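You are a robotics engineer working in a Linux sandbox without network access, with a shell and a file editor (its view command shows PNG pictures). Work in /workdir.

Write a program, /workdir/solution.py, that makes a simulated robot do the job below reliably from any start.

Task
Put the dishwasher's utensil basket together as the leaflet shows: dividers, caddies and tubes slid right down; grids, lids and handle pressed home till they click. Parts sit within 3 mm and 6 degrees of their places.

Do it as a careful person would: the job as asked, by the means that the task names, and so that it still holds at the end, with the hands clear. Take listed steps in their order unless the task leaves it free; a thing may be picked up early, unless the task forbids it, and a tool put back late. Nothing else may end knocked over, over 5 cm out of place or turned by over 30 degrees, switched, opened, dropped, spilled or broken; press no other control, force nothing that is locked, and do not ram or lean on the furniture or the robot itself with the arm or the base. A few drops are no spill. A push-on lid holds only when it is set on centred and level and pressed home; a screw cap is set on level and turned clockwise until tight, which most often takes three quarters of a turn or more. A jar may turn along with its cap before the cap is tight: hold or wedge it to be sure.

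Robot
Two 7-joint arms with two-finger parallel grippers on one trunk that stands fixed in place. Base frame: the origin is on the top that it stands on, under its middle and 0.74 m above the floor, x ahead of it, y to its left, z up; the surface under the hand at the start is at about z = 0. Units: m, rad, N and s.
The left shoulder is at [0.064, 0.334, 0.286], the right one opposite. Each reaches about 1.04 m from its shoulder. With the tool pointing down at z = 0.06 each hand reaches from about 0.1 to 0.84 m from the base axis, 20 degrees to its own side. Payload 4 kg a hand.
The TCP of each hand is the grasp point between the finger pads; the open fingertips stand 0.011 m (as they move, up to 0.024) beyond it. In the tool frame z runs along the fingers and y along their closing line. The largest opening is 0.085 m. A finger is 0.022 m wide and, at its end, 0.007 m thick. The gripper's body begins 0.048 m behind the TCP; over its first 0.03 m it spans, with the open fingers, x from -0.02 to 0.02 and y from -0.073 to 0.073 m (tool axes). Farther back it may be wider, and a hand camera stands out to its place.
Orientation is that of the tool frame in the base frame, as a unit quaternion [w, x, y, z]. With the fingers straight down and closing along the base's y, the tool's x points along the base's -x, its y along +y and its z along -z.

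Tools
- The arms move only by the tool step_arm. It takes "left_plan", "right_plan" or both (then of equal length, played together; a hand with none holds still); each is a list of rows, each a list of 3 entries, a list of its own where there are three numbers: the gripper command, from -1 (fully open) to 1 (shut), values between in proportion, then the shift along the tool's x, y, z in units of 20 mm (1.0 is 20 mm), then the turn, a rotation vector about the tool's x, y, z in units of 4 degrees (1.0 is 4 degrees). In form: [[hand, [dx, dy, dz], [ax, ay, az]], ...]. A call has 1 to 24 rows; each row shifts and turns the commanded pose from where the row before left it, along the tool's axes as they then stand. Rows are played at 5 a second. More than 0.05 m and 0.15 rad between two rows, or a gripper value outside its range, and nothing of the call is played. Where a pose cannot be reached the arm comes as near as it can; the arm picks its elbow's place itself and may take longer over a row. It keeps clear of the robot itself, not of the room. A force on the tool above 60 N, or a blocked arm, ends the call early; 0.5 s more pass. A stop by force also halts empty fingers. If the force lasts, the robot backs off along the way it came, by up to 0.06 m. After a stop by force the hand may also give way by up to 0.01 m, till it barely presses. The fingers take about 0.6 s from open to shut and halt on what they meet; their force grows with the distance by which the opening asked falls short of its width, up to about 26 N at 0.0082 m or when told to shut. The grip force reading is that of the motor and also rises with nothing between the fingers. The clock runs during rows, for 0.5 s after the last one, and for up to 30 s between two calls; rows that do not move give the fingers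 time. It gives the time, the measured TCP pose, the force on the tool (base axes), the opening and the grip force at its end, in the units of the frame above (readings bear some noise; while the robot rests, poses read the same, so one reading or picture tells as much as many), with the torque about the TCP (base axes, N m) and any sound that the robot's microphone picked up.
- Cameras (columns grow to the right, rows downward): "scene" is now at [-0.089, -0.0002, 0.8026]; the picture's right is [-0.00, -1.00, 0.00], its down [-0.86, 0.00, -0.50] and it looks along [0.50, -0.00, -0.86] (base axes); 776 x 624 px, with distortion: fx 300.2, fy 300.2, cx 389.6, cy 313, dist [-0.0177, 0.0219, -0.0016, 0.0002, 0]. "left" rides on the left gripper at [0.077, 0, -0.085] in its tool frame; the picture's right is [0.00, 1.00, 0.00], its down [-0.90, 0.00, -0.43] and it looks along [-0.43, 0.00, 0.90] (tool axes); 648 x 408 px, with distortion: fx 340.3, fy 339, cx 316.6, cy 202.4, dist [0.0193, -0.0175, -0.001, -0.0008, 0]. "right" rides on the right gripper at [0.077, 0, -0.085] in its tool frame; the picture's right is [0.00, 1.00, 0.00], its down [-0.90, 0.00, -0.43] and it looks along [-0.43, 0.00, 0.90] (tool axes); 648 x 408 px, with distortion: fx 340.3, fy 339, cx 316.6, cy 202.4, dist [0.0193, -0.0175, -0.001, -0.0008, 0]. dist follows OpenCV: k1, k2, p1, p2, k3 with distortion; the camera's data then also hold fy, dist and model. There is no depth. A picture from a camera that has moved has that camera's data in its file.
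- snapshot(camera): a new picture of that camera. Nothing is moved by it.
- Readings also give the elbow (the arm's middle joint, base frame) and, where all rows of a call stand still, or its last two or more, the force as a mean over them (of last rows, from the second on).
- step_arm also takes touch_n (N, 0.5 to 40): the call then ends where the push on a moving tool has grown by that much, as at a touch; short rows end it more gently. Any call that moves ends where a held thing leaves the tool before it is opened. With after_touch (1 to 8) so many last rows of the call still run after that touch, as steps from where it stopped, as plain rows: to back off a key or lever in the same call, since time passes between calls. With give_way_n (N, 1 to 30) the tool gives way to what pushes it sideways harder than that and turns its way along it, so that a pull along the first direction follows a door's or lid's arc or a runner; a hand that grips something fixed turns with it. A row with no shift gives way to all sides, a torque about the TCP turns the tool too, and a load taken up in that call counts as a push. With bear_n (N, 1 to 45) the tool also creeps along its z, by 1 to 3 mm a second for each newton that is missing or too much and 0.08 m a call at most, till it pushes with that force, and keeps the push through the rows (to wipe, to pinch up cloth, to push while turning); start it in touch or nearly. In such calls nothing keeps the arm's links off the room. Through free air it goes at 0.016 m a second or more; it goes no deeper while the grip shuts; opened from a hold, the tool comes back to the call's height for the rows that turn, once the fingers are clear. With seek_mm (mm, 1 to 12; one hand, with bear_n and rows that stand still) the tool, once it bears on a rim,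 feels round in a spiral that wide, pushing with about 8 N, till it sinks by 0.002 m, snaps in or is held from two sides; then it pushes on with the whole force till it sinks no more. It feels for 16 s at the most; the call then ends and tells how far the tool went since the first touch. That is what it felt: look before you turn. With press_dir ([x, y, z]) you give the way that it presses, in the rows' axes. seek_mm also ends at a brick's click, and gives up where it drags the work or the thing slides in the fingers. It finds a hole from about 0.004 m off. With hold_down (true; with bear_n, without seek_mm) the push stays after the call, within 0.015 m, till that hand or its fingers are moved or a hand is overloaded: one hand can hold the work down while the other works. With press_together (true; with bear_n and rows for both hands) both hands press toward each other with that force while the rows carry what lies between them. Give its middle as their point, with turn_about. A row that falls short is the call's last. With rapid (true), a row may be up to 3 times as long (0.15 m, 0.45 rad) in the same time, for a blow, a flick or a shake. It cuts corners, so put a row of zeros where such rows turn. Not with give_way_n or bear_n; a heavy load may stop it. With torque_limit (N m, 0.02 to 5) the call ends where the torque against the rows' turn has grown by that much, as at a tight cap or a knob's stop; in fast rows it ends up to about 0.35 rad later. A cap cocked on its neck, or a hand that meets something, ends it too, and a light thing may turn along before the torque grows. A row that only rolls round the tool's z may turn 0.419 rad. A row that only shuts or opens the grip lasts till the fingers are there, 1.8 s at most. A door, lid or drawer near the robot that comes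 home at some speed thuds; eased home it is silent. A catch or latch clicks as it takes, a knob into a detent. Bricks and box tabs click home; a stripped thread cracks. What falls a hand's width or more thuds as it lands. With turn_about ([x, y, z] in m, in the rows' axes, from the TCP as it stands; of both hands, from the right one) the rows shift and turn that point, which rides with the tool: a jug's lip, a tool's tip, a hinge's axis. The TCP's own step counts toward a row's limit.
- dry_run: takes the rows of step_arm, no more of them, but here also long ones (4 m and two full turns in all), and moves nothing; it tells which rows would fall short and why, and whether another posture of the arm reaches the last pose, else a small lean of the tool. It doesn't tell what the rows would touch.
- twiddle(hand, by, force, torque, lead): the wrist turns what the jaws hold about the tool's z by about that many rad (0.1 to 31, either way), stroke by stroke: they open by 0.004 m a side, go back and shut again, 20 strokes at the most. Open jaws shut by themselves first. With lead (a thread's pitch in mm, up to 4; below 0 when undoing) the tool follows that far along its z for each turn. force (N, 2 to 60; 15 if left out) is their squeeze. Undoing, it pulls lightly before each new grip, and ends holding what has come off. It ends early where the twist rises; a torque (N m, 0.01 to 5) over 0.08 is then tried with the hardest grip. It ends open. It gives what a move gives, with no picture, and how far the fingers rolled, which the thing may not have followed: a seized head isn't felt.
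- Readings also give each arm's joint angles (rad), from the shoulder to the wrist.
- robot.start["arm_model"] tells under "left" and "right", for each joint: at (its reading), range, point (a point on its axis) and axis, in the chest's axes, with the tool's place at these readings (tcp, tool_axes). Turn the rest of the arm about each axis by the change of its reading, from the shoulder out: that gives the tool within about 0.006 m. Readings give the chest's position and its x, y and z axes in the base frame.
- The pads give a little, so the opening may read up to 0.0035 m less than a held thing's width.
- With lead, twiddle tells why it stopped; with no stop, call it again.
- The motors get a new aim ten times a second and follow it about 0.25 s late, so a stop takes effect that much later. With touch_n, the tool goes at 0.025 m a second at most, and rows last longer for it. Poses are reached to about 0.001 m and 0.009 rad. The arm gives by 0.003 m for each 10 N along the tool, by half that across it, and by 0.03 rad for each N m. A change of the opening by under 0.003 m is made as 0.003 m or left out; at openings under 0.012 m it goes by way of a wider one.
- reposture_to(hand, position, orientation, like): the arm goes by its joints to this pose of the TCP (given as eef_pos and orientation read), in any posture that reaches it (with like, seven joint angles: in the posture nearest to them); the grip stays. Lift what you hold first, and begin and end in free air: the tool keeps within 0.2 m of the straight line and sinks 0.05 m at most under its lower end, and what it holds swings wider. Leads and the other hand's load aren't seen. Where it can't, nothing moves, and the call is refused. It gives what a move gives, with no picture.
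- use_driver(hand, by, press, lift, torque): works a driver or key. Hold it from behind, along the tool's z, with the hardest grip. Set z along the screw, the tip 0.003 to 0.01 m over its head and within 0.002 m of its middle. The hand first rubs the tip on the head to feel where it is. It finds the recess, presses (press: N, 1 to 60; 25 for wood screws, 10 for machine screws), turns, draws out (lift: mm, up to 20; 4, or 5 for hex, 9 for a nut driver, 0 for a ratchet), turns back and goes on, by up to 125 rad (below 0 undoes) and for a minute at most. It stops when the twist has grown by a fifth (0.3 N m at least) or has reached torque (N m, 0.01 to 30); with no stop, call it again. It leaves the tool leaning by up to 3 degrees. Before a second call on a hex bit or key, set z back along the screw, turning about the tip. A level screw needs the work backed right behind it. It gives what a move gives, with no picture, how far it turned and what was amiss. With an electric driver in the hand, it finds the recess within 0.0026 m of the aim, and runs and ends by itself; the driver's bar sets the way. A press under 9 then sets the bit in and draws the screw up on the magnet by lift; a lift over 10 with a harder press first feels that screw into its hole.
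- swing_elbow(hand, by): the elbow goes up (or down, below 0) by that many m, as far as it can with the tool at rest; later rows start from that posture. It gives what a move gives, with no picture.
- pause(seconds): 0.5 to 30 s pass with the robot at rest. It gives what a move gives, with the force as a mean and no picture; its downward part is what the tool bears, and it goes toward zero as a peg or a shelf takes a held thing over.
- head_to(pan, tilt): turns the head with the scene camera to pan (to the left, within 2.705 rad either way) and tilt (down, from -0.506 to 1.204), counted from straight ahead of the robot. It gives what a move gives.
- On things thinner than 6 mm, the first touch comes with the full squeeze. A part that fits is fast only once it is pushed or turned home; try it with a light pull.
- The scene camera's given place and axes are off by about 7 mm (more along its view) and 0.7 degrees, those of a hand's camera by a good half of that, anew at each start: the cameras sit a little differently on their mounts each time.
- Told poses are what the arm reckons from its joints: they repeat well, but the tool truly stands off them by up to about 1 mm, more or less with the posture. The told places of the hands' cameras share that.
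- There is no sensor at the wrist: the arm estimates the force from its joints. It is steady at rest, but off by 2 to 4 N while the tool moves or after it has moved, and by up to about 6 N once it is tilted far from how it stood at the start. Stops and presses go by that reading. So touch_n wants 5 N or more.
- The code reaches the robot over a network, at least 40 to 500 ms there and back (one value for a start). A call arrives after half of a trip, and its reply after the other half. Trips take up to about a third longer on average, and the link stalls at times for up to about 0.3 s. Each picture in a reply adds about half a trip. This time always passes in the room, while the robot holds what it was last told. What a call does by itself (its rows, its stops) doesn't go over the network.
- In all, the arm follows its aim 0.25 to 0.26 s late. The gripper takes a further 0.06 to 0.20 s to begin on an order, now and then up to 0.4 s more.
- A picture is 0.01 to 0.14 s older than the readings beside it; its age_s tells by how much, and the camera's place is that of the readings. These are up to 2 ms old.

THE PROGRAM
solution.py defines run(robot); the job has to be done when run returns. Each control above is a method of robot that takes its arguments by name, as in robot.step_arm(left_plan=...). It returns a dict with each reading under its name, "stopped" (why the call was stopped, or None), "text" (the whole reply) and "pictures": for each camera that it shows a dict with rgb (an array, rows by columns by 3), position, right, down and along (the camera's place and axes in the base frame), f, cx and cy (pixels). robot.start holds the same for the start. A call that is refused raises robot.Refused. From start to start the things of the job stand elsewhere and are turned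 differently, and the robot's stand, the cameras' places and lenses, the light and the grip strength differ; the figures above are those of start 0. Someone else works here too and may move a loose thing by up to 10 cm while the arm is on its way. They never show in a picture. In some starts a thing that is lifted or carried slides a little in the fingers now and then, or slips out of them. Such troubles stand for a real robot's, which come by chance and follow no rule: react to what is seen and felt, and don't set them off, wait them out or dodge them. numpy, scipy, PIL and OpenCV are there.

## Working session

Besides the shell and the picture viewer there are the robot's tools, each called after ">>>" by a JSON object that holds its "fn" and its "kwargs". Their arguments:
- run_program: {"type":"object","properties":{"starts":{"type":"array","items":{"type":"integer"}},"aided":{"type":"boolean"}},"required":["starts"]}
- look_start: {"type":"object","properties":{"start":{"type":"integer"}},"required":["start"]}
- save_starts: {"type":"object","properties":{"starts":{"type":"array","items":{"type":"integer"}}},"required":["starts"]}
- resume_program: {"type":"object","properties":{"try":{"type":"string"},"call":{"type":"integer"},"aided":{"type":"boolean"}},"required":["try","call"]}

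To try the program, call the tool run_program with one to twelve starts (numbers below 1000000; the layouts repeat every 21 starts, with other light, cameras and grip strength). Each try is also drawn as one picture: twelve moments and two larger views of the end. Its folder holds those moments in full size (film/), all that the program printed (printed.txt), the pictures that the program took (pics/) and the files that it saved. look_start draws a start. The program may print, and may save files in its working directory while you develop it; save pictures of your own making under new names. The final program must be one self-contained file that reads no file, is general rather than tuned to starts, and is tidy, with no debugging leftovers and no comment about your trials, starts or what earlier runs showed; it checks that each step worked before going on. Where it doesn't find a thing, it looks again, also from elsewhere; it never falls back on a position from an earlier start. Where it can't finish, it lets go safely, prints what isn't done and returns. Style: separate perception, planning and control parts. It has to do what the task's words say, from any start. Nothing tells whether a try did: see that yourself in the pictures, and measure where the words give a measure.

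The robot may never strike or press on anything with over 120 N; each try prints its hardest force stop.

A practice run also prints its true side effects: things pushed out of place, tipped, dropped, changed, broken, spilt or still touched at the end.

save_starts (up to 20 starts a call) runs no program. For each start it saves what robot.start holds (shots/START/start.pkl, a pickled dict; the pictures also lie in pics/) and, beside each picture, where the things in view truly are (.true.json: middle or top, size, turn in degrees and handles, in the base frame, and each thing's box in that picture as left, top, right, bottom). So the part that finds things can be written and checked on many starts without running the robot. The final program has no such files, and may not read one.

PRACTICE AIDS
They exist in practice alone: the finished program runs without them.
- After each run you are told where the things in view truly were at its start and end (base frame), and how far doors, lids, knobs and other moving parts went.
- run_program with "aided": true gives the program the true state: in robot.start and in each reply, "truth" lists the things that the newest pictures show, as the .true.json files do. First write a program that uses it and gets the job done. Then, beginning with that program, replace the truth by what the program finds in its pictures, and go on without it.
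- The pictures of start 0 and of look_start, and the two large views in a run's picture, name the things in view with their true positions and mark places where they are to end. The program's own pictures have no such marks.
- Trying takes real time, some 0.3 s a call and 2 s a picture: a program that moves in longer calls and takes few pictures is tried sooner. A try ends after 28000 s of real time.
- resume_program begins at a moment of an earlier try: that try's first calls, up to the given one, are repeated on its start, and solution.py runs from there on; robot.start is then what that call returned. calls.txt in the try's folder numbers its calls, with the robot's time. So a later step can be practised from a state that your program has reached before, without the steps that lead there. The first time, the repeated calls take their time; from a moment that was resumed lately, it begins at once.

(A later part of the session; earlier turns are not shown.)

```bash
cd /workdir/dev; grep -E "TROUBLE|GIVEN|tip out|drag|Traceback|==|->|INJECT|slide b|tumbled|missed|room|blocked" ../runs/040_start113/log.txt | awk '$1>700' | sed 's/  */ /g' | cut -c1-140
```

```text
 743.5 c336 p74 == caddy left from [0.237 0.497 0.039] seat lean 0 cost 0.9
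 778.6 c348 p75 -> seat [0.135 0. 0. ] 0 0.0
 828.7 c377 p83 == caddy left from [0.266 0.414 0.039] PINCH10 lean 0 cost 1.4
 858.5 c391 p84 -> STOPOVER [0.27 0.06 0. ] 0 0.0
 880.7 c397 p84 INJECT at rim
 880.7 c399 p84 INJECT caddy [0.488 0.076 0.174]
 885.5 c400 p84 TROUBLE the caddy slipped out of the fingers
 919.0 c413 p88 tumbled caddy 1.02 0.52 0.86 [0.488 0.077 0.138] 0 truth[1.0, 1.6, 0.1, 0.5] tilt 0
 919.0 c413 p88 == caddy left from [0.488 0.077 0.138] seat lean 0 cost 1.1
 944.0 c421 p89 -> seat [-0.135 0. 0. ] 180 0.0
 996.4 c453 p99 == caddy lid right from [ 0.361 -0.179 0.016] seat lean 1 cost 0.0
1022.8 c465 p100 -> seat [0. 0. 0.062] 0 0.0
1057.5 c480 p102 INJECT at rim
1057.5 c482 p102 INJECT caddy lid [0.4 0.076 0.152]
1062.0 c483 p102 TROUBLE the caddy lid slipped out of the fingers
1097.2 c497 p106 tumbled caddy lid 0.37 0.79 0.66 [0.18 0.097 0.012] 0 truth[0.5, 1.3, -1.1, 0.2] tilt 0
1097.2 c497 p106 == caddy lid right from [ 0.361 -0.257 0.016] seat lean 1 cost 0.0
1126.7 c507 p107 -> seat [0. 0. 0.062] 0 0.0
1175.9 c540 p115 == caddy lid left from [0.18 0.097 0.012] seat lean 0 cost 0.7
1202.4 c552 p116 -> seat [0. 0. 0.062] 0 0.0
1228.0 c560 p116 INJECT at way
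1228.0 c562 p116 INJECT caddy lid [0.38 0.123 0.153]
1232.4 c563 p116 TROUBLE the caddy lid slipped out of the fingers
1268.5 c576 p120 tumbled caddy lid 0.82 0.46 0.69 [0.453 0.025 0.073] 6 truth[1.3, 2.0, -1.9, 0.5] tilt 0
1268.5 c576 p120 tumbled caddy lid 0.11 0.66 0.42 [0.134 0.011 0.167] 63 truth[4.9, -146.2, 154.2, -9.5] tilt 149
1350.3 c601 p128 tumbled caddy lid 0.15 0.81 0.45 [ 0.002 -0.025 0.07 ] 113 truth[-127.0, -182.2, 57.1, -58.2] tilt 149
1350.3 c601 p128 TROUBLE no hand gets at the caddy lid
1350.3 c601 p128 TROUBLE no camera gets near enough to the place
1350.3 c601 p128 TROUBLE no hand gets at the caddy lid
1350.3 c601 p128 TROUBLE no camera gets near enough to the place
1350.3 c601 p128 TROUBLE no hand gets at the caddy lid
1350.3 c601 p128 TROUBLE no camera gets near enough to the place
1350.3 c601 p128 TROUBLE no hand gets at the caddy lid
1350.3 c601 p128 TROUBLE no camera gets near enough to the place
1350.3 c601 p128 TROUBLE no hand gets at the caddy lid
1350.3 c601 p128 TROUBLE no camera gets near enough to the place
1350.3 c601 p128 TROUBLE no hand gets at the caddy lid
1350.3 c601 p128 TROUBLE no camera gets near enough to the place
1350.3 c601 p128 TROUBLE no hand gets at the caddy lid
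1350.3 c601 p128 TROUBLE no camera gets near enough to the place
1350.3 c601 p128 TROUBLE no hand gets at the caddy lid
1350.3 c601 p128 TROUBLE no camera gets near enough to the place
1350.3 c601 p128 TROUBLE no hand gets at the caddy lid
1350.3 c601 p128 TROUBLE no camera gets near enough to the place
1350.3 c601 p128 TROUBLE no hand gets at the caddy lid
1350.3 c601 p128 TROUBLE no camera gets near enough to the place
1350.3 c601 p128 TROUBLE no hand gets at the caddy lid
1350.3 c601 p128 TROUBLE no camera gets near enough to the place
1350.3 c601 p128 TROUBLE no hand gets at the caddy lid
1350.3 c601 p128 TROUBLE no camera gets near enough to the place
1350.3 c601 p128 TROUBLE no hand gets at the caddy lid
1350.3 c601 p128 TROUBLE no camera gets near enough to the place
1350.3 c601 p128 TROUBLE no hand gets at the caddy lid
1350.3 c601 p128 TROUBLE no camera gets near enough to the place
1350.3 c601 p128 TROUBLE no hand gets at the caddy lid
1350.3 c601 p128 TROUBLE no camera gets near enough to the place
1350.3 c601 p128 TROUBLE no hand gets at the caddy lid
1350.3 c601 p128 TROUBLE no camera gets near enough to the place
1350.3 c601 p128 TROUBLE no hand gets at the caddy lid
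1350.3 c601 p128 TROUBLE no camera gets near enough to the place
1350.3 c601 p128 TROUBLE no hand gets at the caddy lid
1350.3 c601 p128 TROUBLE no camera gets near enough to the place
1350.3 c601 p128 TROUBLE no hand gets at the caddy lid
1350.3 c601 p128 GIVEN UP a caddy lid could not be put in
1350.3 c601 p128 TROUBLE no camera gets near enough to the place
1350.3 c601 p128 == tube right from [ 0.458 -0.139 0.043] seat lean 0 cost 0.0
1398.3 c610 p129 -> seat [ 0.052 -0.065 0. ] -90 0.0
1421.9 c621 p131 INJECT at rim
1421.9 c623 p131 INJECT tube [0.512 0.173 0.179]
1426.6 c624 p131 TROUBLE the tube slipped out of the fingers
1462.0 c638 p135 tumbled tube 0.25 0.66 0.71 [0.511 0.14 0.015] 91 truth[-1.9, 2.0, -1.0, 132.5] tilt 90
1611.5 c690 p151 == tube right from [ 0.458 -0.218 0.044] seat lean 0 cost 0.0
1638.5 c699 p152 -> seat [ 0.052 -0.065 0. ] -90 0.0
1689.3 c735 p164 == tube left from [-0.016 0.593 0.045] PINCH31 lean 1 cost 0.4
1715.3 c747 p166 TROUBLE the tube isn't where it was
1744.6 c760 p170 tumbled tube 0.61 0.33 0.47 [-0.163 0.624 0.152] 81 truth[-553.1, 517.4, 112.4, 84.6] tilt 0
1744.6 c760 p170 == tube left from [-0.163 0.624 0.152] PINCH80 lean 22 cost 2.9
1797.1 c766 p172 TROUBLE the tube isn't where it was
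1833.3 c778 p176 tumbled tube 0.5 0.46 0.54 [-0.082 0.804 0.121] 60 truth[-471.7, 697.0, 81.0, -46.2] tilt 0
1833.3 c778 p176 == tube left from [-0.082 0.804 0.121] PINCH23 lean 27 cost 1.8
1856.6 c782 p177 TROUBLE the tube isn't as it was
1856.6 c782 p177 == tube left from [-0.056 0.793 0.121] PINCH31 lean 38 cost 3.3
1874.6 c790 p179 TROUBLE the tube isn't where it was
1904.0 c803 p183 tumbled tube 0.71 0.69 0.52 [0.079 0.912 0.064] 119 truth[-311.2, 805.2, 23.6, 42.8] tilt 0
1904.0 c803 p183 == tube left from [0.079 0.912 0.064] PINCH31 lean 12 cost 1.6
1940.2 c812 p185 TROUBLE the tube isn't where it was
1980.1 c825 p189 tumbled tube 1.0 0.88 0.48 [0.13 0.985 0.074] 53 truth[-259.8, 877.7, 33.8, 166.6] tilt 0
1980.1 c825 p189 == tube left from [0.13 0.985 0.074] seat lean 45 cost 1.0
2031.8 c834 p191 TROUBLE the tube isn't where it was
2061.2 c847 p195 tumbled tube 1.39 0.66 0.48 [0.15 1.002 0.115] 139 truth[-240.3, 895.4, 75.5, 79.4] tilt 0
2061.2 c847 p195 == tube left from [0.15 1.002 0.115] PINCH23 lean 44 cost 2.7
2106.3 c852 p196 TROUBLE the tube isn't as it was
2106.3 c852 p196 drag left [0.121 0.956 0.113] [ 0.039 -0.145 0. ] 1.4
2114.9 c857 p197 TROUBLE the tube isn't as it was
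2143.2 c870 p201 tumbled tube 0.61 0.91 0.47 [0.233 1.013 0.017] 115 truth[-280.3, 874.5, 0.6, -34.2] tilt 90
2143.2 c870 p201 tumbled tube 0.39 0.55 0.62 [0.09 1.114 0.104] 91 truth[-299.7, 1007.1, 64.1, -101.5] tilt 0
2143.2 c870 p201 == tube left from [0.09 1.114 0.104] PINCH31 lean 47 cost 2.7
2197.2 c879 p203 TROUBLE the tube isn't where it was
2197.2 c879 p203 TROUBLE no camera gets near enough to the place
2197.2 c879 p203 == tube left from [0.09 1.114 0.104] PINCH31 lean 50 cost 2.9
2224.7 c887 p205 TROUBLE the tube isn't where it was
2224.7 c887 p205 TROUBLE no camera gets near enough to the place
2224.7 c887 p205 drag left [0.09 1.114 0.104] [ 0.039 -0.145 0. ] 2.6
2242.3 c894 p207 TROUBLE the tube isn't as it was
2284.9 c904 p210 tumbled tube 2.31 0.8 0.49 [0.1 0.998 0.16 ] 113 truth[-289.6, 891.4, 120.0, 133.6] tilt 0
2284.9 c904 p210 == tube left from [0.1 0.998 0.16 ] PINCH23 lean 41 cost 2.5
2325.8 c909 p211 TROUBLE the tube isn't as it was
2325.8 c909 p211 == tube left from [0.098 0.93 0.156] PINCH31 lean 35 cost 4.7
2353.7 c917 p213 TROUBLE the tube isn't where it was
2392.0 c930 p217 tumbled tube 0.84 0.37 0.52 [0.107 1.07 0.131] 85 truth[-282.6, 963.0, 90.6, 169.6] tilt 0
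2392.0 c930 p217 == tube left from [0.107 1.07 0.131] seat lean 92 cost 1.0
2449.8 c942 p219 TROUBLE the tube isn't where it was
2473.5 c949 p221 tumbled tube 3.04 0.71 0.54 [0.128 1.005 0.17 ] 79 truth[-261.7, 897.9, 130.5, 20.1] tilt 0
2473.5 c949 p221 drag left [0.128 1.005 0.17 ] [ 0.039 -0.145 0. ] 1.8
2505.4 c956 p223 TROUBLE the tube isn't where it was
2547.8 c969 p227 tumbled tube 1.09 0.5 0.45 [0.143 0.997 0.139] 134 truth[-246.6, 889.8, 99.3, 56.4] tilt 0
2547.8 c969 p227 tumbled tube 0.6 0.41 0.46 [0.024 0.983 0.146] 44 truth[-365.5, 875.8, 106.1, -37.2] tilt 0
2547.8 c969 p227 == tube left from [0.024 0.983 0.146] PINCH31 lean 14 cost 1.1
2616.2 c976 p229 TROUBLE the tube isn't where it was
2661.0 c989 p233 tumbled tube 1.01 0.84 0.56 [0.143 1.082 0.007] 91 truth[-246.7, 975.3, -32.7, 89.2] tilt 0
2661.0 c989 p233 tumbled tube 0.73 0.65 0.56 [0.145 1.082 0.008] 94 truth[-244.9, 974.7, -31.7, 81.5] tilt 0
2661.0 c989 p233 tumbled tube 0.56 0.65 0.52 [-0.031 1.11 -0.019] 110 truth[-421.3, 1002.9, -59.0, -73.0] tilt 0
2661.0 c989 p233 tumbled tube 0.99 0.3 0.56 [-0.126 0.969 0.193] 59 truth[-516.2, 861.9, 152.7, 91.4] tilt 0
2661.0 c989 p233 == tube left from [-0.126 0.969 0.193] seat lean 68 cost 1.0
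2723.7 c996 p235 TROUBLE the tube isn't where it was
2766.3 c1009 p239 tumbled tube 1.22 0.74 0.51 [-0.058 1.001 0.09 ] 90 truth[-448.3, 893.9, 49.8, 90.8] tilt 0
2766.3 c1009 p239 == tube left from [-0.058 1.001 0.09 ] seat lean 79 cost 2.6
2818.3 c1018 p241 TROUBLE the tube isn't where it was
2860.3 c1031 p245 tumbled tube 0.91 0.57 0.45 [0.008 0.992 0.146] 152 truth[-382.3, 885.1, 106.0, -123.1] tilt 0
2860.3 c1031 p245 tumbled tube 0.94 0.6 0.46 [0.129 1.034 0.095] 66 truth[-260.6, 927.5, 55.5, 150.2] tilt 0
2860.3 c1031 p245 == tube left from [0.129 1.034 0.095] seat lean 69 cost 1.0
2922.2 c1041 p247 TROUBLE the tube isn't where it was
2949.5 c1051 p250 tumbled tube 2.08 0.76 0.48 [0.132 1.02 0.12 ] 119 truth[-258.0, 913.2, 80.4, 132.8] tilt 0
2949.5 c1051 p250 drag left [0.132 1.02 0.12 ] [ 0.039 -0.145 0. ] 1.5
2991.9 c1058 p252 TROUBLE the tube isn't where it was
3034.1 c1071 p256 tumbled tube 1.13 0.35 0.42 [0.137 0.992 0.142] 131 truth[-252.9, 885.3, 101.5, -13.5] tilt 0
3034.1 c1071 p256 tumbled tube 0.48 0.33 0.47 [0.021 1.069 0.043] 137 truth[-369.3, 961.6, 2.9, 104.8] tilt 0
3034.1 c1071 p256 == tube left from [0.021 1.069 0.043] PINCH23 lean 46 cost 3.4
3079.7 c1080 p258 TROUBLE the tube isn't as it was
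3079.7 c1080 p258 == tube left from [-0.012 1.097 0.042] PINCH23 lean 45 cost 4.4
3089.4 c1084 p259 TROUBLE the tube isn't as it was
3089.4 c1084 p259 == tube left from [0.032 1.038 0.043] PINCH23 lean 39 cost 4.9
3098.7 c1089 p260 TROUBLE the tube isn't as it was
3098.7 c1089 p260 GIVEN UP a tube could not be put in
3098.7 c1089 p260 == handle left from [0.389 0.371 0.082] seat lean 0 cost 0.0
3121.8 c1099 p261 -> seat [0. 0. 0.004] 0 0.0
3126.8 c1101 p261 INJECT at way
3126.8 c1103 p261 INJECT handle [0.544 0.154 0.22 ]
3131.4 c1104 p261 TROUBLE the handle slipped out of the fingers
3160.5 c1117 p265 tumbled handle 0.11 0.24 0.75 [0.537 0.274 0.032] 90 truth[0.4, 1.4, -0.1, 0.0] tilt 90
3160.5 c1117 p265 tumbled handle 0.11 0.31 0.38 [0.477 0.078 0.06 ] 103 truth[-59.6, -194.6, 27.5, -18.3] tilt 90
3239.3 c1143 p273 tumbled handle 0.11 0.52 0.31 [0.003 0.007 0.064] 33 truth[-534.0, -266.3, 32.0, 9.4] tilt 90
3486.3 c1221 p297 == handle left from [0.533 0.272 0.082] seat lean 1 cost 0.0
3519.2 c1229 p299 TROUBLE the handle isn't where it was
3545.6 c1242 p303 tumbled handle 0.18 0.29 0.75 [0.537 0.274 0.032] 90 truth[0.4, 1.3, -0.1, 0.1] tilt 90
3545.6 c1242 p303 == handle left from [0.537 0.274 0.032] PINCH14 lean 20 cost 2.9
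3571.2 c1251 p304 -> LAY None None None
3571.2 c1251 p304 GIVEN UP there is no room to lay the handle down
```

```bash
cd /workdir/dev; cat src/d_finding.py
```

```text
from c_vision import *  #DEV


# ======================================================================
# Perception: finding things
# ======================================================================

RESTING = (4 * MM, 4 * MM, 2 * MM, 0.03, 0.03, 0.08)
STANDING = (3 * MM, 3 * MM, 0.3 * MM, 0.0005, 0.0005, 0.02)
HANGING = (1 * MM, 1 * MM, 0.3 * MM, 0.003, 0.003, 0.02)
REGISTERED = (0.3 * MM,) * 3 + (0.001,) * 3
CALIBRATED = (0.6 * MM,) * 3 + (0.002,) * 3
UNCALIBRATED = (5 * MM,) * 3 + (0.006,) * 3
FAINT, LIKELY, SURE = 0.36, 0.45, 0.66      # qualities of a fit
CLEARLY = 0.06                              # a difference between two of them
STILL = (1.5 * MM, 1.5 * MM, 0.7 * MM, 0.01, 0.01, 0.03)
LYING = (2 * MM,) * 3 + (0.03,) * 3
BOX_FRAME = np.array([point for point in product(np.linspace(0, 1, 7), repeat=3) if np.isin(point, (0, 1)).sum() > 1])


def is_upright(body):
    return body.pose[2, 2] > np.cos(4 * DEG) and body.pose[2, 3] < 8 * MM


def spun(body, vector):
    """The body's pose, turned about its middle."""
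    return frame(body.middle) @ turn(*vector) @ frame(-body.middle) @ body.pose


def corners_of(box):
    return np.array([[box[i, 0], box[j, 1], box[k, 2]] for i in (0, 1) for j in (0, 1) for k in (0, 1)])


def resting(shape, tilt=np.eye(4)):
    """The shape tilted and set on the table, its middle over the origin."""
    lowest = min(apply(tilt, corners_of(box))[:, 2].min() for box in shape.hull)
    return shift(*-apply(tilt, shape.middle)[:2], -lowest) @ tilt


def silhouette(view, solids):
    """A mask of the pixels that these (pose, boxes) cover."""
    mask = np.zeros(view.size[::-1], np.uint8)
    for pose, boxes in solids:
        for box in boxes:
            points = apply(pose, box[0] + BOX_FRAME * (box[1] - box[0]))
            points = points[(points - view.pose[:3, 3]) @ view.pose[:3, 2] > 0.01]
            if len(points):
                cv2.fillConvexPoly(mask, cv2.convexHull((8 * view.project(points)).astype(np.int32)), 1, shift=3)
    return mask.astype(np.float32)


def unexplained(view, known):
    """A mask of the pixels that neither the robot nor a known thing covers."""
    solids = [(body.pose, body.shape.bounds[None]) for body in known if body.shape is not TRAY]
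    return 1 - silhouette(view, [*solids, *view.blinds])


def overlap(views, body, others):
    """How well the body's silhouette matches the patch of its colour, 0 to 1."""
    both, either = 0.0, 1.0
    around = body.shape.bounds + np.array([[-12 * MM], [12 * MM]])
    for view in views:
        weight = silhouette(view, [(body.pose, [around])]) * unexplained(view, [o for o in others if o is not body])
        mask, likeness = silhouette(view, [(body.pose, body.shape.hull)]), view.likeness(body.shape.colours)
        both += (weight * mask * likeness).sum()
        either += (weight * np.maximum(mask, likeness)).sum()
    return both / either


def proposals(views, shape, rest, known, area, count):
    """Places in the area (low and high corner) where the pictures have a patch like the shape."""
    step = np.clip(shape.radius / 8, 5 * MM, 15 * MM)
    xs, ys = (np.arange(low, high, step) for low, high in np.transpose(area))
    cells = np.stack(np.meshgrid(xs, ys, 0.0, indexing="ij"), -1)[:, :, 0]
    inside = apply(rest, shape.face_points)
    around = apply(rest, shape.outline + 3 * step * shape.normals[shape.main].sum(1))
    around = around[box_distance(apply(inverse(rest), around * (1, 1, 0) + UP * np.clip(
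        around[:, 2:], inside[:, 2].min(), inside[:, 2].max())), shape.bounds[None]) > 2 * step]
    levels = np.unique(np.quantile(inside[:, 2], [0.15, 0.4, 0.65, 0.9]).round(2))
    volume = np.zeros((len(levels), *cells.shape[:2], 2), np.float32)
    for view in views:
        mask = unexplained(view, known)
        likeness = view.likeness(shape.colours) * (view.texture if shape.perforated else 1)
        layers = cv2.GaussianBlur(np.dstack([likeness * mask, mask]), (0, 0), 2)
        for layer, level in zip(volume, levels):
            layer += sample(layers, view.project(cells + UP * level)) * view.covers(cells + UP * level)[..., None]
    volume = volume[..., 0] / (volume[..., 1] + 0.3)
    points = np.concatenate([inside, around])
    weights = np.r_[np.full(len(inside), 1 / len(inside)), np.full(len(around), -0.7 / len(around))]
    level_of = np.abs(points[:, 2:] - levels).argmin(1)
    half = int(np.hypot(*points.T[:2]).max() / step) + 2
    heat = np.zeros(cells.shape[:2], np.float32)
    for yaw in range(0, 360, 15):
        kernels = np.zeros((len(levels), 2 * half + 1, 2 * half + 1), np.float32)
        offsets = np.round(apply(turn(z=yaw * DEG), points)[:, :2] / step).astype(int) + half
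        np.add.at(kernels, (level_of, *offsets.T), weights)
        heat = np.maximum(heat, sum(cv2.filter2D(layer, -1, kernel, borderType=cv2.BORDER_CONSTANT)
                                    for layer, kernel in zip(volume, kernels)))
    for _ in range(count):
        best = np.unravel_index(heat.argmax(), heat.shape)
        if heat[best] < 0.12:
            return
        HEAT[0] = heat[best]  #LOG
        yield cells[best]
        heat[np.linalg.norm(cells - cells[best], axis=2) < 0.6 * shape.radius] = 0


def best_views(views, body, others, count):
    points = body.shape.face_points[thinned(np.arange(len(body.shape.face_points)), 300)]
    merits = [in_sight(view, body, points, others).mean() / view.pixel_size(body.middle) for view in views]
    return [views[k] for k in np.argsort(merits)[::-1][:count] if merits[k] > 0.25 * max(merits)]


def share_in_sight(views, body, others):
    """How much of what the best of the views could show of the body it does show."""
    points = body.shape.face_points[thinned(np.arange(len(body.shape.face_points)), 300)]
    eyes = [apply(inverse(body.pose), view.pose[:3, 3]) for view in views]
    facing = [(~hidden_by(body.shape.bars, eye, points, 0.4 * MM)).sum() for eye in eyes]
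    return max(in_sight(view, body, points, others).sum() / (1 + most) for view, most in zip(views, facing))


def quality(views, body, others=()):
    """How well the pictures bear out the body's edges and colour, 0 to 1."""
    share, count = agreement(views, body, others)
    fills = [sample(view.likeness(body.shape.colours), view.project(places)[None])[0]
             for view in views for places in [face_places(view, body, others)] if len(places)]
    if not fills:
        return 0.0
    return share * count / (count + 15) * min(1.0, np.concatenate(fills).mean() / (0.35 if body.shape is TUBE else 0.6))


def fit_alone(views, body, others, spread, view_spread, reaches=(3, 2, 1.5), about=None):
    """Fits one body and tells its quality; the cameras give way for this fit only."""
    poses = [view.pose for view in views]
    play = Play(frame(body.middle) if about is None else about, spread)
    fit(views, {body: play}, others, [view_spread] * len(views), reaches=reaches)
    merit = quality(views, body, others)
    for view, pose in zip(views, poses):
        view.pose = pose
    return merit


def locate(views, shape, poses, span, others, spread=RESTING, view_spread=CALIBRATED, keep=4, most_views=4):
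    """The body that fits best within `span` of one of the poses, and its quality."""
    probe = Body(shape, poses[0])
    views = best_views(views, probe, others, most_views)
    if not views:
        return probe, 0.0
    step = max(span / 5, 2 * MM)
    shifts = lattice_of(step, span, span, 0)
    scores = search(views, probe, poses, shifts, step, others)
    tried, results = [], []
    for row in np.argsort(-scores.max(1)):
        if len(tried) == keep or any(gap_between(poses[row], pose)[1] < 25 * DEG for pose in tried):
            continue
        tried.append(poses[row])
        body = Body(shape, frame(shifts[scores[row].argmax()]) @ poses[row])
        for fine in (step / 2, step / 4)[:1 + (step > 4 * MM)]:
            turned = [spun(body, (0, 0, k * min(fine / shape.radius, 5 * DEG))) for k in range(-2, 3)]
            near = lattice_of(fine, 3 * fine, 3 * fine, 0)
            fine_scores = search(views, body, turned, near, fine, others)
            best_turn, best_shift = np.unravel_index(fine_scores.argmax(), fine_scores.shape)
            body.pose = frame(near[best_shift]) @ turned[best_turn]
        results.append((body, fit_alone(views, body, others, spread, view_spread, (4, 3, 2, 1.5))))
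    return max(results, key=lambda result: result[1] + overlap(views, result[0], others))


def check_turn(views, body, others, **options):
    """Tries the body at all turns about its own axis, since several of them look much alike."""
    poses = [body.pose @ turn(z=yaw * DEG) for yaw in range(0, 360, 10 if body.shape is TUBE else 90)]
    return locate(views, body.shape, poses, 6 * MM, others, most_views=5, **options)


def stands_free(body, others):
    """Whether the body keeps out of the other things and out from under the leaflet."""
    def clashes(other):
        local = apply(inverse(other.pose), body.middle)
        if other.shape is body.shape is TRAY:
            return np.linalg.norm(local) < TRAY.radius
        if other.shape is LEAFLET:
            return local[0] > 0 and abs(local[1]) < 0.21
        inside = box_distance(local[None], other.shape.hull)[0] < 0
        amid = np.linalg.norm(local - other.shape.middle) < 12 * MM
        return (inside or amid) and TRAY not in (body.shape, other.shape)

    return not any(map(clashes, others))


def area_around(point, reach):
    return np.array([point[:2] - reach, point[:2] + reach])


def find(views, shape, known, area, count, tilt=np.eye(4), yaws=range(0, 360, 10), **options):
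    """Up to `count` bodies of the shape that rest in the area and are not known yet."""
    rest, found, doubtful = shift(z=2 * MM * (shape is not BASKET)) @ resting(shape, tilt), [], []
    for place in proposals(views, shape, rest, known, area, 4 + 2 * count):
        poses = [frame(place) @ turn(z=yaw * DEG) @ rest for yaw in yaws]
        body, merit = locate(views, shape, poses, max(0.4 * shape.radius, 16 * MM), [*known, *found], **options)
        if merit > 0.7 * LIKELY and shape in (CADDY, TUBE):
            body, merit = check_turn(views, body, [*known, *found], **options)
        LOG.append((shape.name, np.r_[place[:2], HEAT[0]], merit, body))  #LOG
        if merit > SURE and stands_free(body, [*known, *found]):
            found.append(body)
        elif merit > LIKELY:
            doubtful.append((merit, body))
        if len(found) == count:
            break
    for _, body in sorted(doubtful, key=lambda item: -item[0]):
        if len(found) < count and stands_free(body, [*known, *found]):
            found.append(body)
    return found


def follow(views, body, others, spread):
    """Where a body is now that has stayed about where it was, and the quality of that."""
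    others, best = [other for other in others if other is not body], Body(body.shape, body.pose)
    merit = fit_alone(views, best, others, spread, CALIBRATED, (3, 3, 2, 1.5))
    for span, widest_turn in ((14 * MM, 12), (40 * MM, 30)):
        if merit < SURE:
            poses = [spun(body, (0, 0, yaw * DEG)) for yaw in np.linspace(-widest_turn, widest_turn, 9)]
            farther, farther_merit = locate(views, body.shape, poses, span, others, spread)
            if farther_merit > merit + CLEARLY and stands_free(farther, others):
                best, merit = farther, farther_merit
    return best, merit


def calibrate(views, basket):
    """How a hand's camera really sits on its mount, from views of the basket; None if they disagree."""
    shifts = lattice_of(2 * MM, 18 * MM, 18 * MM, 14 * MM)
    seen = np.concatenate([shifts[search([view], basket, [basket.pose], shifts, 2 * MM)[0].argmax()]
                           for view in views])
    rows = np.vstack([np.hstack([np.eye(3)[:, :2], -view.pose[:3, :3]]) for view in views])
    weights = np.ones(len(seen))
    for _ in range(6):
        errors = np.linalg.lstsq(rows * weights[:, None], seen * weights, rcond=None)[0]
        weights = 1 / np.hypot(rows @ errors - seen, 1.5 * MM)
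    trial = Body(BASKET, shift(*errors[:2]) @ basket.pose)
    for view in views:
        view.pose = view.told @ frame(errors[2:])
    rest = fit(views, {trial: Play(trial.pose, STANDING)}, view_spread=[REGISTERED] * len(views),
               mount_spread=(3 * MM,) * 3 + (0.01,) * 3, reaches=(3, 3, 2, 1.5, 1.5))
    if np.mean([agreement([view], trial)[0] for view in views]) < 0.62:
        return None
    basket.pose = trial.pose
    return frame(errors[2:]) @ rest


def register(views, basket, others):
    """Moves the basket as the first view shows it, and the other cameras till they agree; tells how well they do."""
    shifts = lattice_of(1 * MM, 4 * MM, 4 * MM, 0)
    seen = [shifts[sum(search([view], basket, [basket.pose], shifts, 1 * MM, others, main_only)[0]
                       for main_only in (True, False)).argmax()] for view in views]
    basket.pose = frame(seen[0]) @ basket.pose
    for view, offset in zip(views, seen):
        view.pose = frame(seen[0] - offset) @ view.pose
    fit(views, {basket: Play(basket.pose, STANDING)}, others, work_spreads(views))
    return agreement(views, basket, others)[0]


def work_spreads(views):
    """How far the working hand's camera and the ones that look on may be off."""
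    return [(0.4 * MM,) * 3 + (0.002,) * 3] + [(1 * MM,) * 3 + (0.004,) * 3] * (len(views) - 1)


def turn_basket_right(views, basket):
    """Puts the side with the tubes' channels where the views of the long walls show it."""
    def match(pose):
        offsets = []
        for view in views:
            edges = Edges(view, Body(BASKET, pose), most=4000)
            x, y, z = BASKET.points[edges.index].T
            near_side = y * apply(inverse(pose), view.pose[:3, 3])[1] > 0
            at_channels = (np.abs(np.abs(x) - 52 * MM) < 15 * MM) & (np.abs(y) > 41 * MM) & (z < 62 * MM)
            offsets += list(edges.match(2.0)[near_side & at_channels])
        MATCH.append((np.nan_to_num(np.exp(-np.square(offsets) / 0.8)).mean(), len(offsets)))  #LOG
        return np.nan_to_num(np.exp(-np.square(offsets) / 0.8)).sum() / (len(offsets) + 1)

    views = [view for view in views if abs(unit(view.pose[:3, 3] - basket.middle) @ basket.pose[:3, 1]) > 0.38]
    basket.pose = max(basket.pose, basket.pose @ turn(z=np.pi), key=match)


def see_in_hand(views, part, held, others):
    """Finds how the part lies between the pads, where it may have slid or turned; tells the quality."""
    tool, rest = views[0].tool, [other for other in others if other is not part]

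    def fitted(pose, doubt=CLEARLY):
        trial = Body(part.shape, pose)
        merit = fit_alone(views, trial, rest, in_hand_spread(part), CALIBRATED, (3, 3, 2), tool)
        return merit + agreement(views, trial, rest, True)[0] - doubt, merit, trial.pose

    def searched(pose, angles, step, span):
        trial = Body(part.shape, pose)
< truncated lines 293-348 >
...ss * (third - second)[facet]
    return points.astype(np.float32), hull.equations[facet, :3].astype(np.float32)


def evidence(view, shape, known):
    """For each pixel, from -1 to 1, how much it speaks for a part of that shape that isn't known yet."""
    def beyond(bodies):
        return cv2.erode(unexplained(view, bodies), np.ones((7, 7)))

    likeness = view.likeness(shape.colours) * (view.texture if shape.perforated else 1)
    patch = cv2.morphologyEx(likeness, cv2.MORPH_CLOSE, cv2.getStructuringElement(cv2.MORPH_ELLIPSE, (15, 15)))
    basket = next(body for body in known if body.shape.name == BASKET.name)
    seated = [Body(piece, basket.pose @ pose) for piece, pose in basket.shape.pieces]
    telling = beyond([body for body in known if body.shape is LEAFLET or body.shape.colours[0] in shape.colours])
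    if shape is DIVIDER:
        telling *= beyond([basket])
    elif "dark" in shape.colours:
        telling *= np.maximum(beyond([basket]), 1 - beyond([body for body in seated if body.shape is not DIVIDER]))
        patch *= np.clip(2 - 6 * cv2.GaussianBlur(view.likeness(("yellow", "blue", "teal")), (0, 0), 6), 0, 1)
    against = np.clip(1 - 3 * patch, 0, 1) * (0.25 + 0.75 * unexplained(view, known))
    return np.clip(3 * patch - 1, 0, 1) * telling - against


class Swarm:
    """Many guesses at a part's pose, which are bettered by how their silhouettes cover its patches."""

    def __init__(self, views, shape, known, area):
        size = int(40000 * np.prod(area[1] - area[0]))
        self.views, self.shape, self.random = views, shape, np.random.default_rng(0)
        self.points, self.normals = skin_of(shape)
        self.maps = [evidence(view, shape, known) for view in views]
        self.middles = self.random.uniform([*area[0], 0], [*area[1], 0.14], (size, 3))
        self.axes = Rotation.random(size, 0).as_matrix()

    def scores(self, middles, axes, blur):
        turned = axes.astype(np.float32).transpose(0, 2, 1)
        points, normals = self.points @ turned, self.normals @ turned
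        middles[:, 2] = np.maximum(middles[:, 2], -points[..., 2].min(1))
        points, total = points + middles[:, None].astype(np.float32), 0.0
        for view, image in zip(self.views, self.maps):
            sight = view.pose[:3, 3].astype(np.float32) - points
            areas = np.maximum((sight * normals).sum(2), 0) / (sight * sight).sum(2) ** 1.5
            image = np.pad(cv2.GaussianBlur(image, (0, 0), blur)[1:-1, 1:-1], 1)
            total = total + (areas * sample(image, view.project(points))).mean(1)
        return total * 4 * 0.33 ** 2 / len(self.views)

    def settle(self, size=100, brood=12, rounds=22):
        """The poses at which the best guesses end up, the best first, and its score."""
        batches = [slice(first, first + 5000) for first in range(0, len(self.middles), 5000)]
        scores = np.concatenate([self.scores(self.middles[batch], self.axes[batch], 6) for batch in batches])
        chosen = np.argsort(-scores)[:size]
        middles, axes, rows = self.middles[chosen], self.axes[chosen], np.arange(size)
        for step in np.geomspace(1, 0.07, rounds):
            noise = step * self.random.normal(size=(size, brood, 6)) * (np.arange(brood) > 0)[:, None]
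            tried_middles = (middles[:, None] + 12 * MM * noise[..., :3]).reshape(-1, 3)
            turns = Rotation.from_rotvec(0.4 * noise[..., 3:].reshape(-1, 3)).as_matrix()
            tried_axes = turns @ np.repeat(axes, brood, axis=0)
            scores = self.scores(tried_middles, tried_axes, 2 + 4 * step).reshape(size, brood)
            best = rows * brood + scores.argmax(1)
            middles, axes = tried_middles[best], tried_axes[best]
        order = np.argsort(-scores.max(1))
        return [frame(middles[k], axes[k]) @ frame(-self.shape.middle) for k in order], scores.max()

    def support(self, body, others):
        """The mean evidence at the places where the views should show the body."""
        places = [face_places(view, body, others) for view in self.views]
        values = [sample(image, view.project(seen)[None])[0]
                  for view, image, seen in zip(self.views, self.maps, places) if len(seen)]
        return np.concatenate(values).mean() if values else 0.0

    def rule_out(self, body):
        for view, image in zip(self.views, self.maps):
            covered = cv2.dilate(silhouette(view, [(body.pose, body.shape.bounds[None])]), np.ones((9, 9)))
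            image[(covered > 0) & (image > 0)] = 0


def look_alikes(shape):
    """Turns after which the shape has much the same silhouette."""
    if shape is TUBE:
        upside_down = shift(z=shape.bounds[1, 2]) @ turn(x=np.pi)
        return [way @ turn(z=yaw * DEG) for way in (np.eye(4), upside_down) for yaw in range(0, 360, 45)]
    sides = shape.bounds[1] - shape.bounds[0]
    turns = [axes for axes in Rotation.create_group("O").as_matrix().round()
             if np.abs(np.log(np.abs(axes) @ sides / sides)).max() < 0.25 and (shape is CADDY or axes[:, 0].sum() > 0)]
    return [frame(shape.middle, axes) @ frame(-shape.middle) for axes in turns]


def distinct(shape, poses):
    """The poses in which the shape fills another space than in any before them."""
    seen = []
    for pose in poses:
        corners = apply(pose, corners_of(shape.bounds))
        if all(np.linalg.norm(corners[:, None] - other, axis=2).min(1).mean() > 0.25 * shape.radius for other in seen):
            seen.append(corners)
            yield pose


def find_seated(views, shape, home, others):
    """The body that has fallen into its seat by itself, in a list; an empty one if none has."""
    body = Body(shape, home)
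    seeing = best_views(views, body, others, 4)
    merit = fit_alone(seeing, body, others, LYING, CALIBRATED) if seeing else 0.0
    note("  seated?", shape.name, round(merit, 2), off_truth(body))  #LOG
    return [body] if merit > (FAINT if shape is DIVIDER else LIKELY + 0.13) and stands_free(body, others) else []


def fit_tumbled(views, shape, pose, others, steps):
    """Fits a body whose pose is known only roughly, first by its outline; gives it with its merit."""
    body = Body(shape, pose)
    for step in steps:
        poses = [spun(body, vector * step / shape.radius) for vector in (np.zeros(3), *np.eye(3), *-np.eye(3))]
        shifts = lattice_of(step, 2 * step, 2 * step, 2 * step)
        scores = search(views, body, poses, shifts, step, others)
        best_pose, best_shift = np.unravel_index(scores.argmax(), scores.shape)
        body.pose = frame(shifts[best_shift]) @ poses[best_pose]
    fit(views, {body: Play(frame(body.middle), ADRIFT)}, others, reaches=(6, 4, 3), main_only=True)
    return body, fit_alone(views, body, others, LYING, CALIBRATED)


def penetration(body, others):
    """How deep the body would reach into other things or the table."""
    lowest = apply(body.pose, body.shape.outline)[:, 2].min()
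    gaps = [separation(body.pose, body.shape.hull, other.pose, other.shape.hull) for other in others]
    return -min(0.0, lowest, *gaps)


def find_tumbled(views, shape, known, area, count):
    """Up to `count` bodies of the shape that lie in the area and are not known yet."""
    swarm, found = Swarm(views, shape, known, area), []
    for _ in range(count + 3):
        poses, score = swarm.settle()
        others, results = [*known, *found], []
        seeing = best_views(views, Body(shape, poses[0]), others, 4)
        if score < 0.08 or not seeing:
            break
        for pose in islice(distinct(shape, poses), 3):
            results += [fit_tumbled(seeing, shape, pose @ way, others, (3 * MM, 1.5 * MM))
                        for way in look_alikes(shape)]
            body, merit = max(results, key=lambda result: result[1] + overlap(seeing, result[0], others))
            if merit < SURE:
                results += [fit_tumbled(seeing, shape, pose @ way, others, np.array([7, 7, 5, 5, 3, 3, 2, 1.5]) * MM)
                            for way in look_alikes(shape)[:4]]
                body, merit = max(results, key=lambda result: result[1] + overlap(seeing, result[0], others))
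            if merit > SURE:
                break
        LOG.append((swarm.support(body, others), poses, results))  #LOG
        note("  tumbled", shape.name, round(score, 2), round(swarm.support(body, others), 2), round(merit, 2), np.round(body.middle, 3), round(np.degrees(np.arccos(body.pose[2, 2]))), off_truth(body))  #LOG
        is_real = merit > LIKELY and swarm.support(body, others) > 0.25 and penetration(body, others) < 4 * MM
        found += [body] if is_real else []
        if len(found) == count:
            break
        swarm.rule_out(body if is_real else Body(shape, poses[0]))
    return found


# ======================================================================
# Perception: a divider by its holes, where its colour doesn't set it off
# ======================================================================

HOLE_PLACES = np.array(list(product([0.0], *(np.mean(spans, axis=1) for spans in DIVIDER_HOLES.values()))))
HOLE_PITCH = np.ptp(HOLE_PLACES[[0, len(DIVIDER_HOLES["z"]) + 1]], axis=0)


def hole_grids(view):
    """Sets of dark patches in rows and columns: their numbers along both, and their rays."""
    _, _, stats, centres = cv2.connectedComponentsWithStats((view.hollows > 0.45).astype(np.uint8), connectivity=4)
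    small = (stats[:, cv2.CC_STAT_AREA] > 4) & (stats[:, cv2.CC_STAT_AREA] < 250)
    centres, sizes = centres[small], np.log(stats[small, cv2.CC_STAT_AREA])
    tree, taken, cells = cKDTree(centres), np.zeros(len(centres), bool), lattice_of(1, 8, 8)
    terms = np.column_stack([np.ones(len(cells)), cells, cells ** 2, cells.prod(1)])
    for seed, centre in enumerate(centres if len(centres) > 8 else ()):
        first, *steps = centres[tree.query(centre, 9)[1][1:]] - centre
        second = next((step for step in steps if abs(unit(step) @ unit(first)) < 0.8), None)
        if taken[seed] or second is None or np.linalg.norm(second) > 30:
            continue
        expected, matched = centre + cells @ (first, second), ~cells.any(1)
        for _ in range(10):
            misses, nearest = tree.query(expected)
            adjoining = np.abs(cells[:, None] - cells[matched]).sum(2).min(1) < 2
            alike = np.abs(sizes[nearest] - sizes[seed]) < 0.9
            matched = adjoining & alike & (misses < 0.15 * np.linalg.norm(first) + 0.6)
            if matched.sum() < 4:
                break
            normal = terms[matched].T @ terms[matched] + np.diag([1e-6] * 3 + [10] * 3)
            expected = terms @ np.linalg.solve(normal, terms[matched].T @ centres[nearest[matched]])
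        if matched.sum() > 8 and taken[nearest[matched]].mean() < 0.7:
            taken[nearest[matched]] = True
            yield cells[matched], view.rays(centres[nearest[matched]])


def through_known_holes(view, rays, known):
    """The share of the rays that pass through a hole in the first known plate they meet."""
    def distances(body, boxes):
        camera = inverse(body.pose) @ view.pose
        enter, leave = ray_spans(camera[:3, 3], unit(rays) @ camera[:3, :3].T, boxes)
        return np.where(enter < leave, enter, 9.0).min(1)

    plates, bars = np.min([(distances(body, body.shape.hull), distances(body, body.shape.bars))
                           for body in known if body.shape.perforated], axis=0)
    return (bars > plates + 3 * MM).mean()


def hole_planes(views, view, cells, rays):
    """Where the holes would lie if they were a divider's: how well the other views agree, a frame, the holes in it."""
    for shear, order in product((0, 1, -1), (1, -1)):
        numbers = (cells + np.outer(cells[:, 1], (shear, 0)))[:, ::order]
        spots = np.column_stack([np.zeros(len(cells)), numbers - np.median(numbers, axis=0).round()]) * HOLE_PITCH
        _, turns, places, _ = cv2.solvePnPGeneric(spots, rays[:, :2].copy(), np.eye(3), None, flags=cv2.SOLVEPNP_IPPE)
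        for vector, place in zip(turns, places):
            plane = view.pose @ frame(place.ravel(), rotation(vector))
            shifts = np.outer(np.linspace(-0.06, 0.06, 25), plane[:3, 3] - view.pose[:3, 3])
            scores = np.zeros(len(shifts))
            for other in [other for other in views if other is not view]:
                on_holes, on_bars = (sample(other.hollows, other.project(apply(plane, points) + shifts[:, None]))
                                     for points in (spots, spots + HOLE_PITCH / 2))
                scores += np.maximum(0, (on_holes - on_bars).sum(1)) / (len(spots) + 20)
            yield scores.max(), frame(shifts[scores.argmax()]) @ plane, spots


def fit_on_holes(views, plane, spots, others):
    """The divider that fits best with its holes at these spots of the plane, and its quality."""
    places = [way @ frame(-hole) for way in (np.eye(4), turn(x=np.pi)) for hole in HOLE_PLACES]
    places = [place for place in places if (cKDTree(apply(place, HOLE_PLACES)).query(spots)[0] < 1 * MM).mean() > 0.8
              and penetration(Body(DIVIDER, plane @ place), others) < 10 * MM]
    body = Body(DIVIDER, plane @ places[0] if places else plane)
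    views = places and best_views(views, body, others, 4)
    if not views:
        return body, 0.0
    scores = search(views, body, [plane @ place for place in places], lattice_of(*[2 * MM] * 4), 2 * MM, others)
    place = places[scores.max(1).argmax()]
    body.pose = plane @ place
    fit_alone(views, body, others, (3 * MM,) * 3 + (0.08,) * 3, CALIBRATED)
    body = max((Body(DIVIDER, body.pose @ inverse(place) @ other_place) for other_place in places),
               key=lambda trial: quality(views, trial, others) + agreement(views, trial, others, True)[0]
               - penetration(trial, others) / (30 * MM))
    return body, fit_alone(views, body, others, LYING, CALIBRATED)


def find_by_holes(views, known, area, count):
    """Up to `count` dividers in the area that are not known yet."""
    guesses = [guess for view in views for cells, rays in hole_grids(view)
               if through_known_holes(view, rays, known) < 0.8 for guess in hole_planes(views, view, cells, rays)]
    low, high, found = (*area[0], -8 * MM), (*area[1], 0.17), []
    guesses = [guess for guess in guesses if np.all((low < guess[1][:3, 3]) & (guess[1][:3, 3] < high))]
    for _, plane, spots in sorted(guesses, key=lambda guess: -guess[0])[:10]:
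        others = [*known, *found]
        if len(found) < count and stands_free(Body(DIVIDER, plane @ frame(-DIVIDER.middle)), others):
            body, merit = fit_on_holes(views, plane, spots, others)
            if merit > LIKELY: note("  by holes", round(merit, 2), np.round(body.middle, 3), round(penetration(body, others) / MM), off_truth(body))  #LOG
            if merit > SURE and penetration(body, others) < 4 * MM and stands_free(body, others):
                found.append(body)
    return found
LOG=[];HEAT=[0];MATCH=[];note=off_truth=lambda *a: None  #LOG
```

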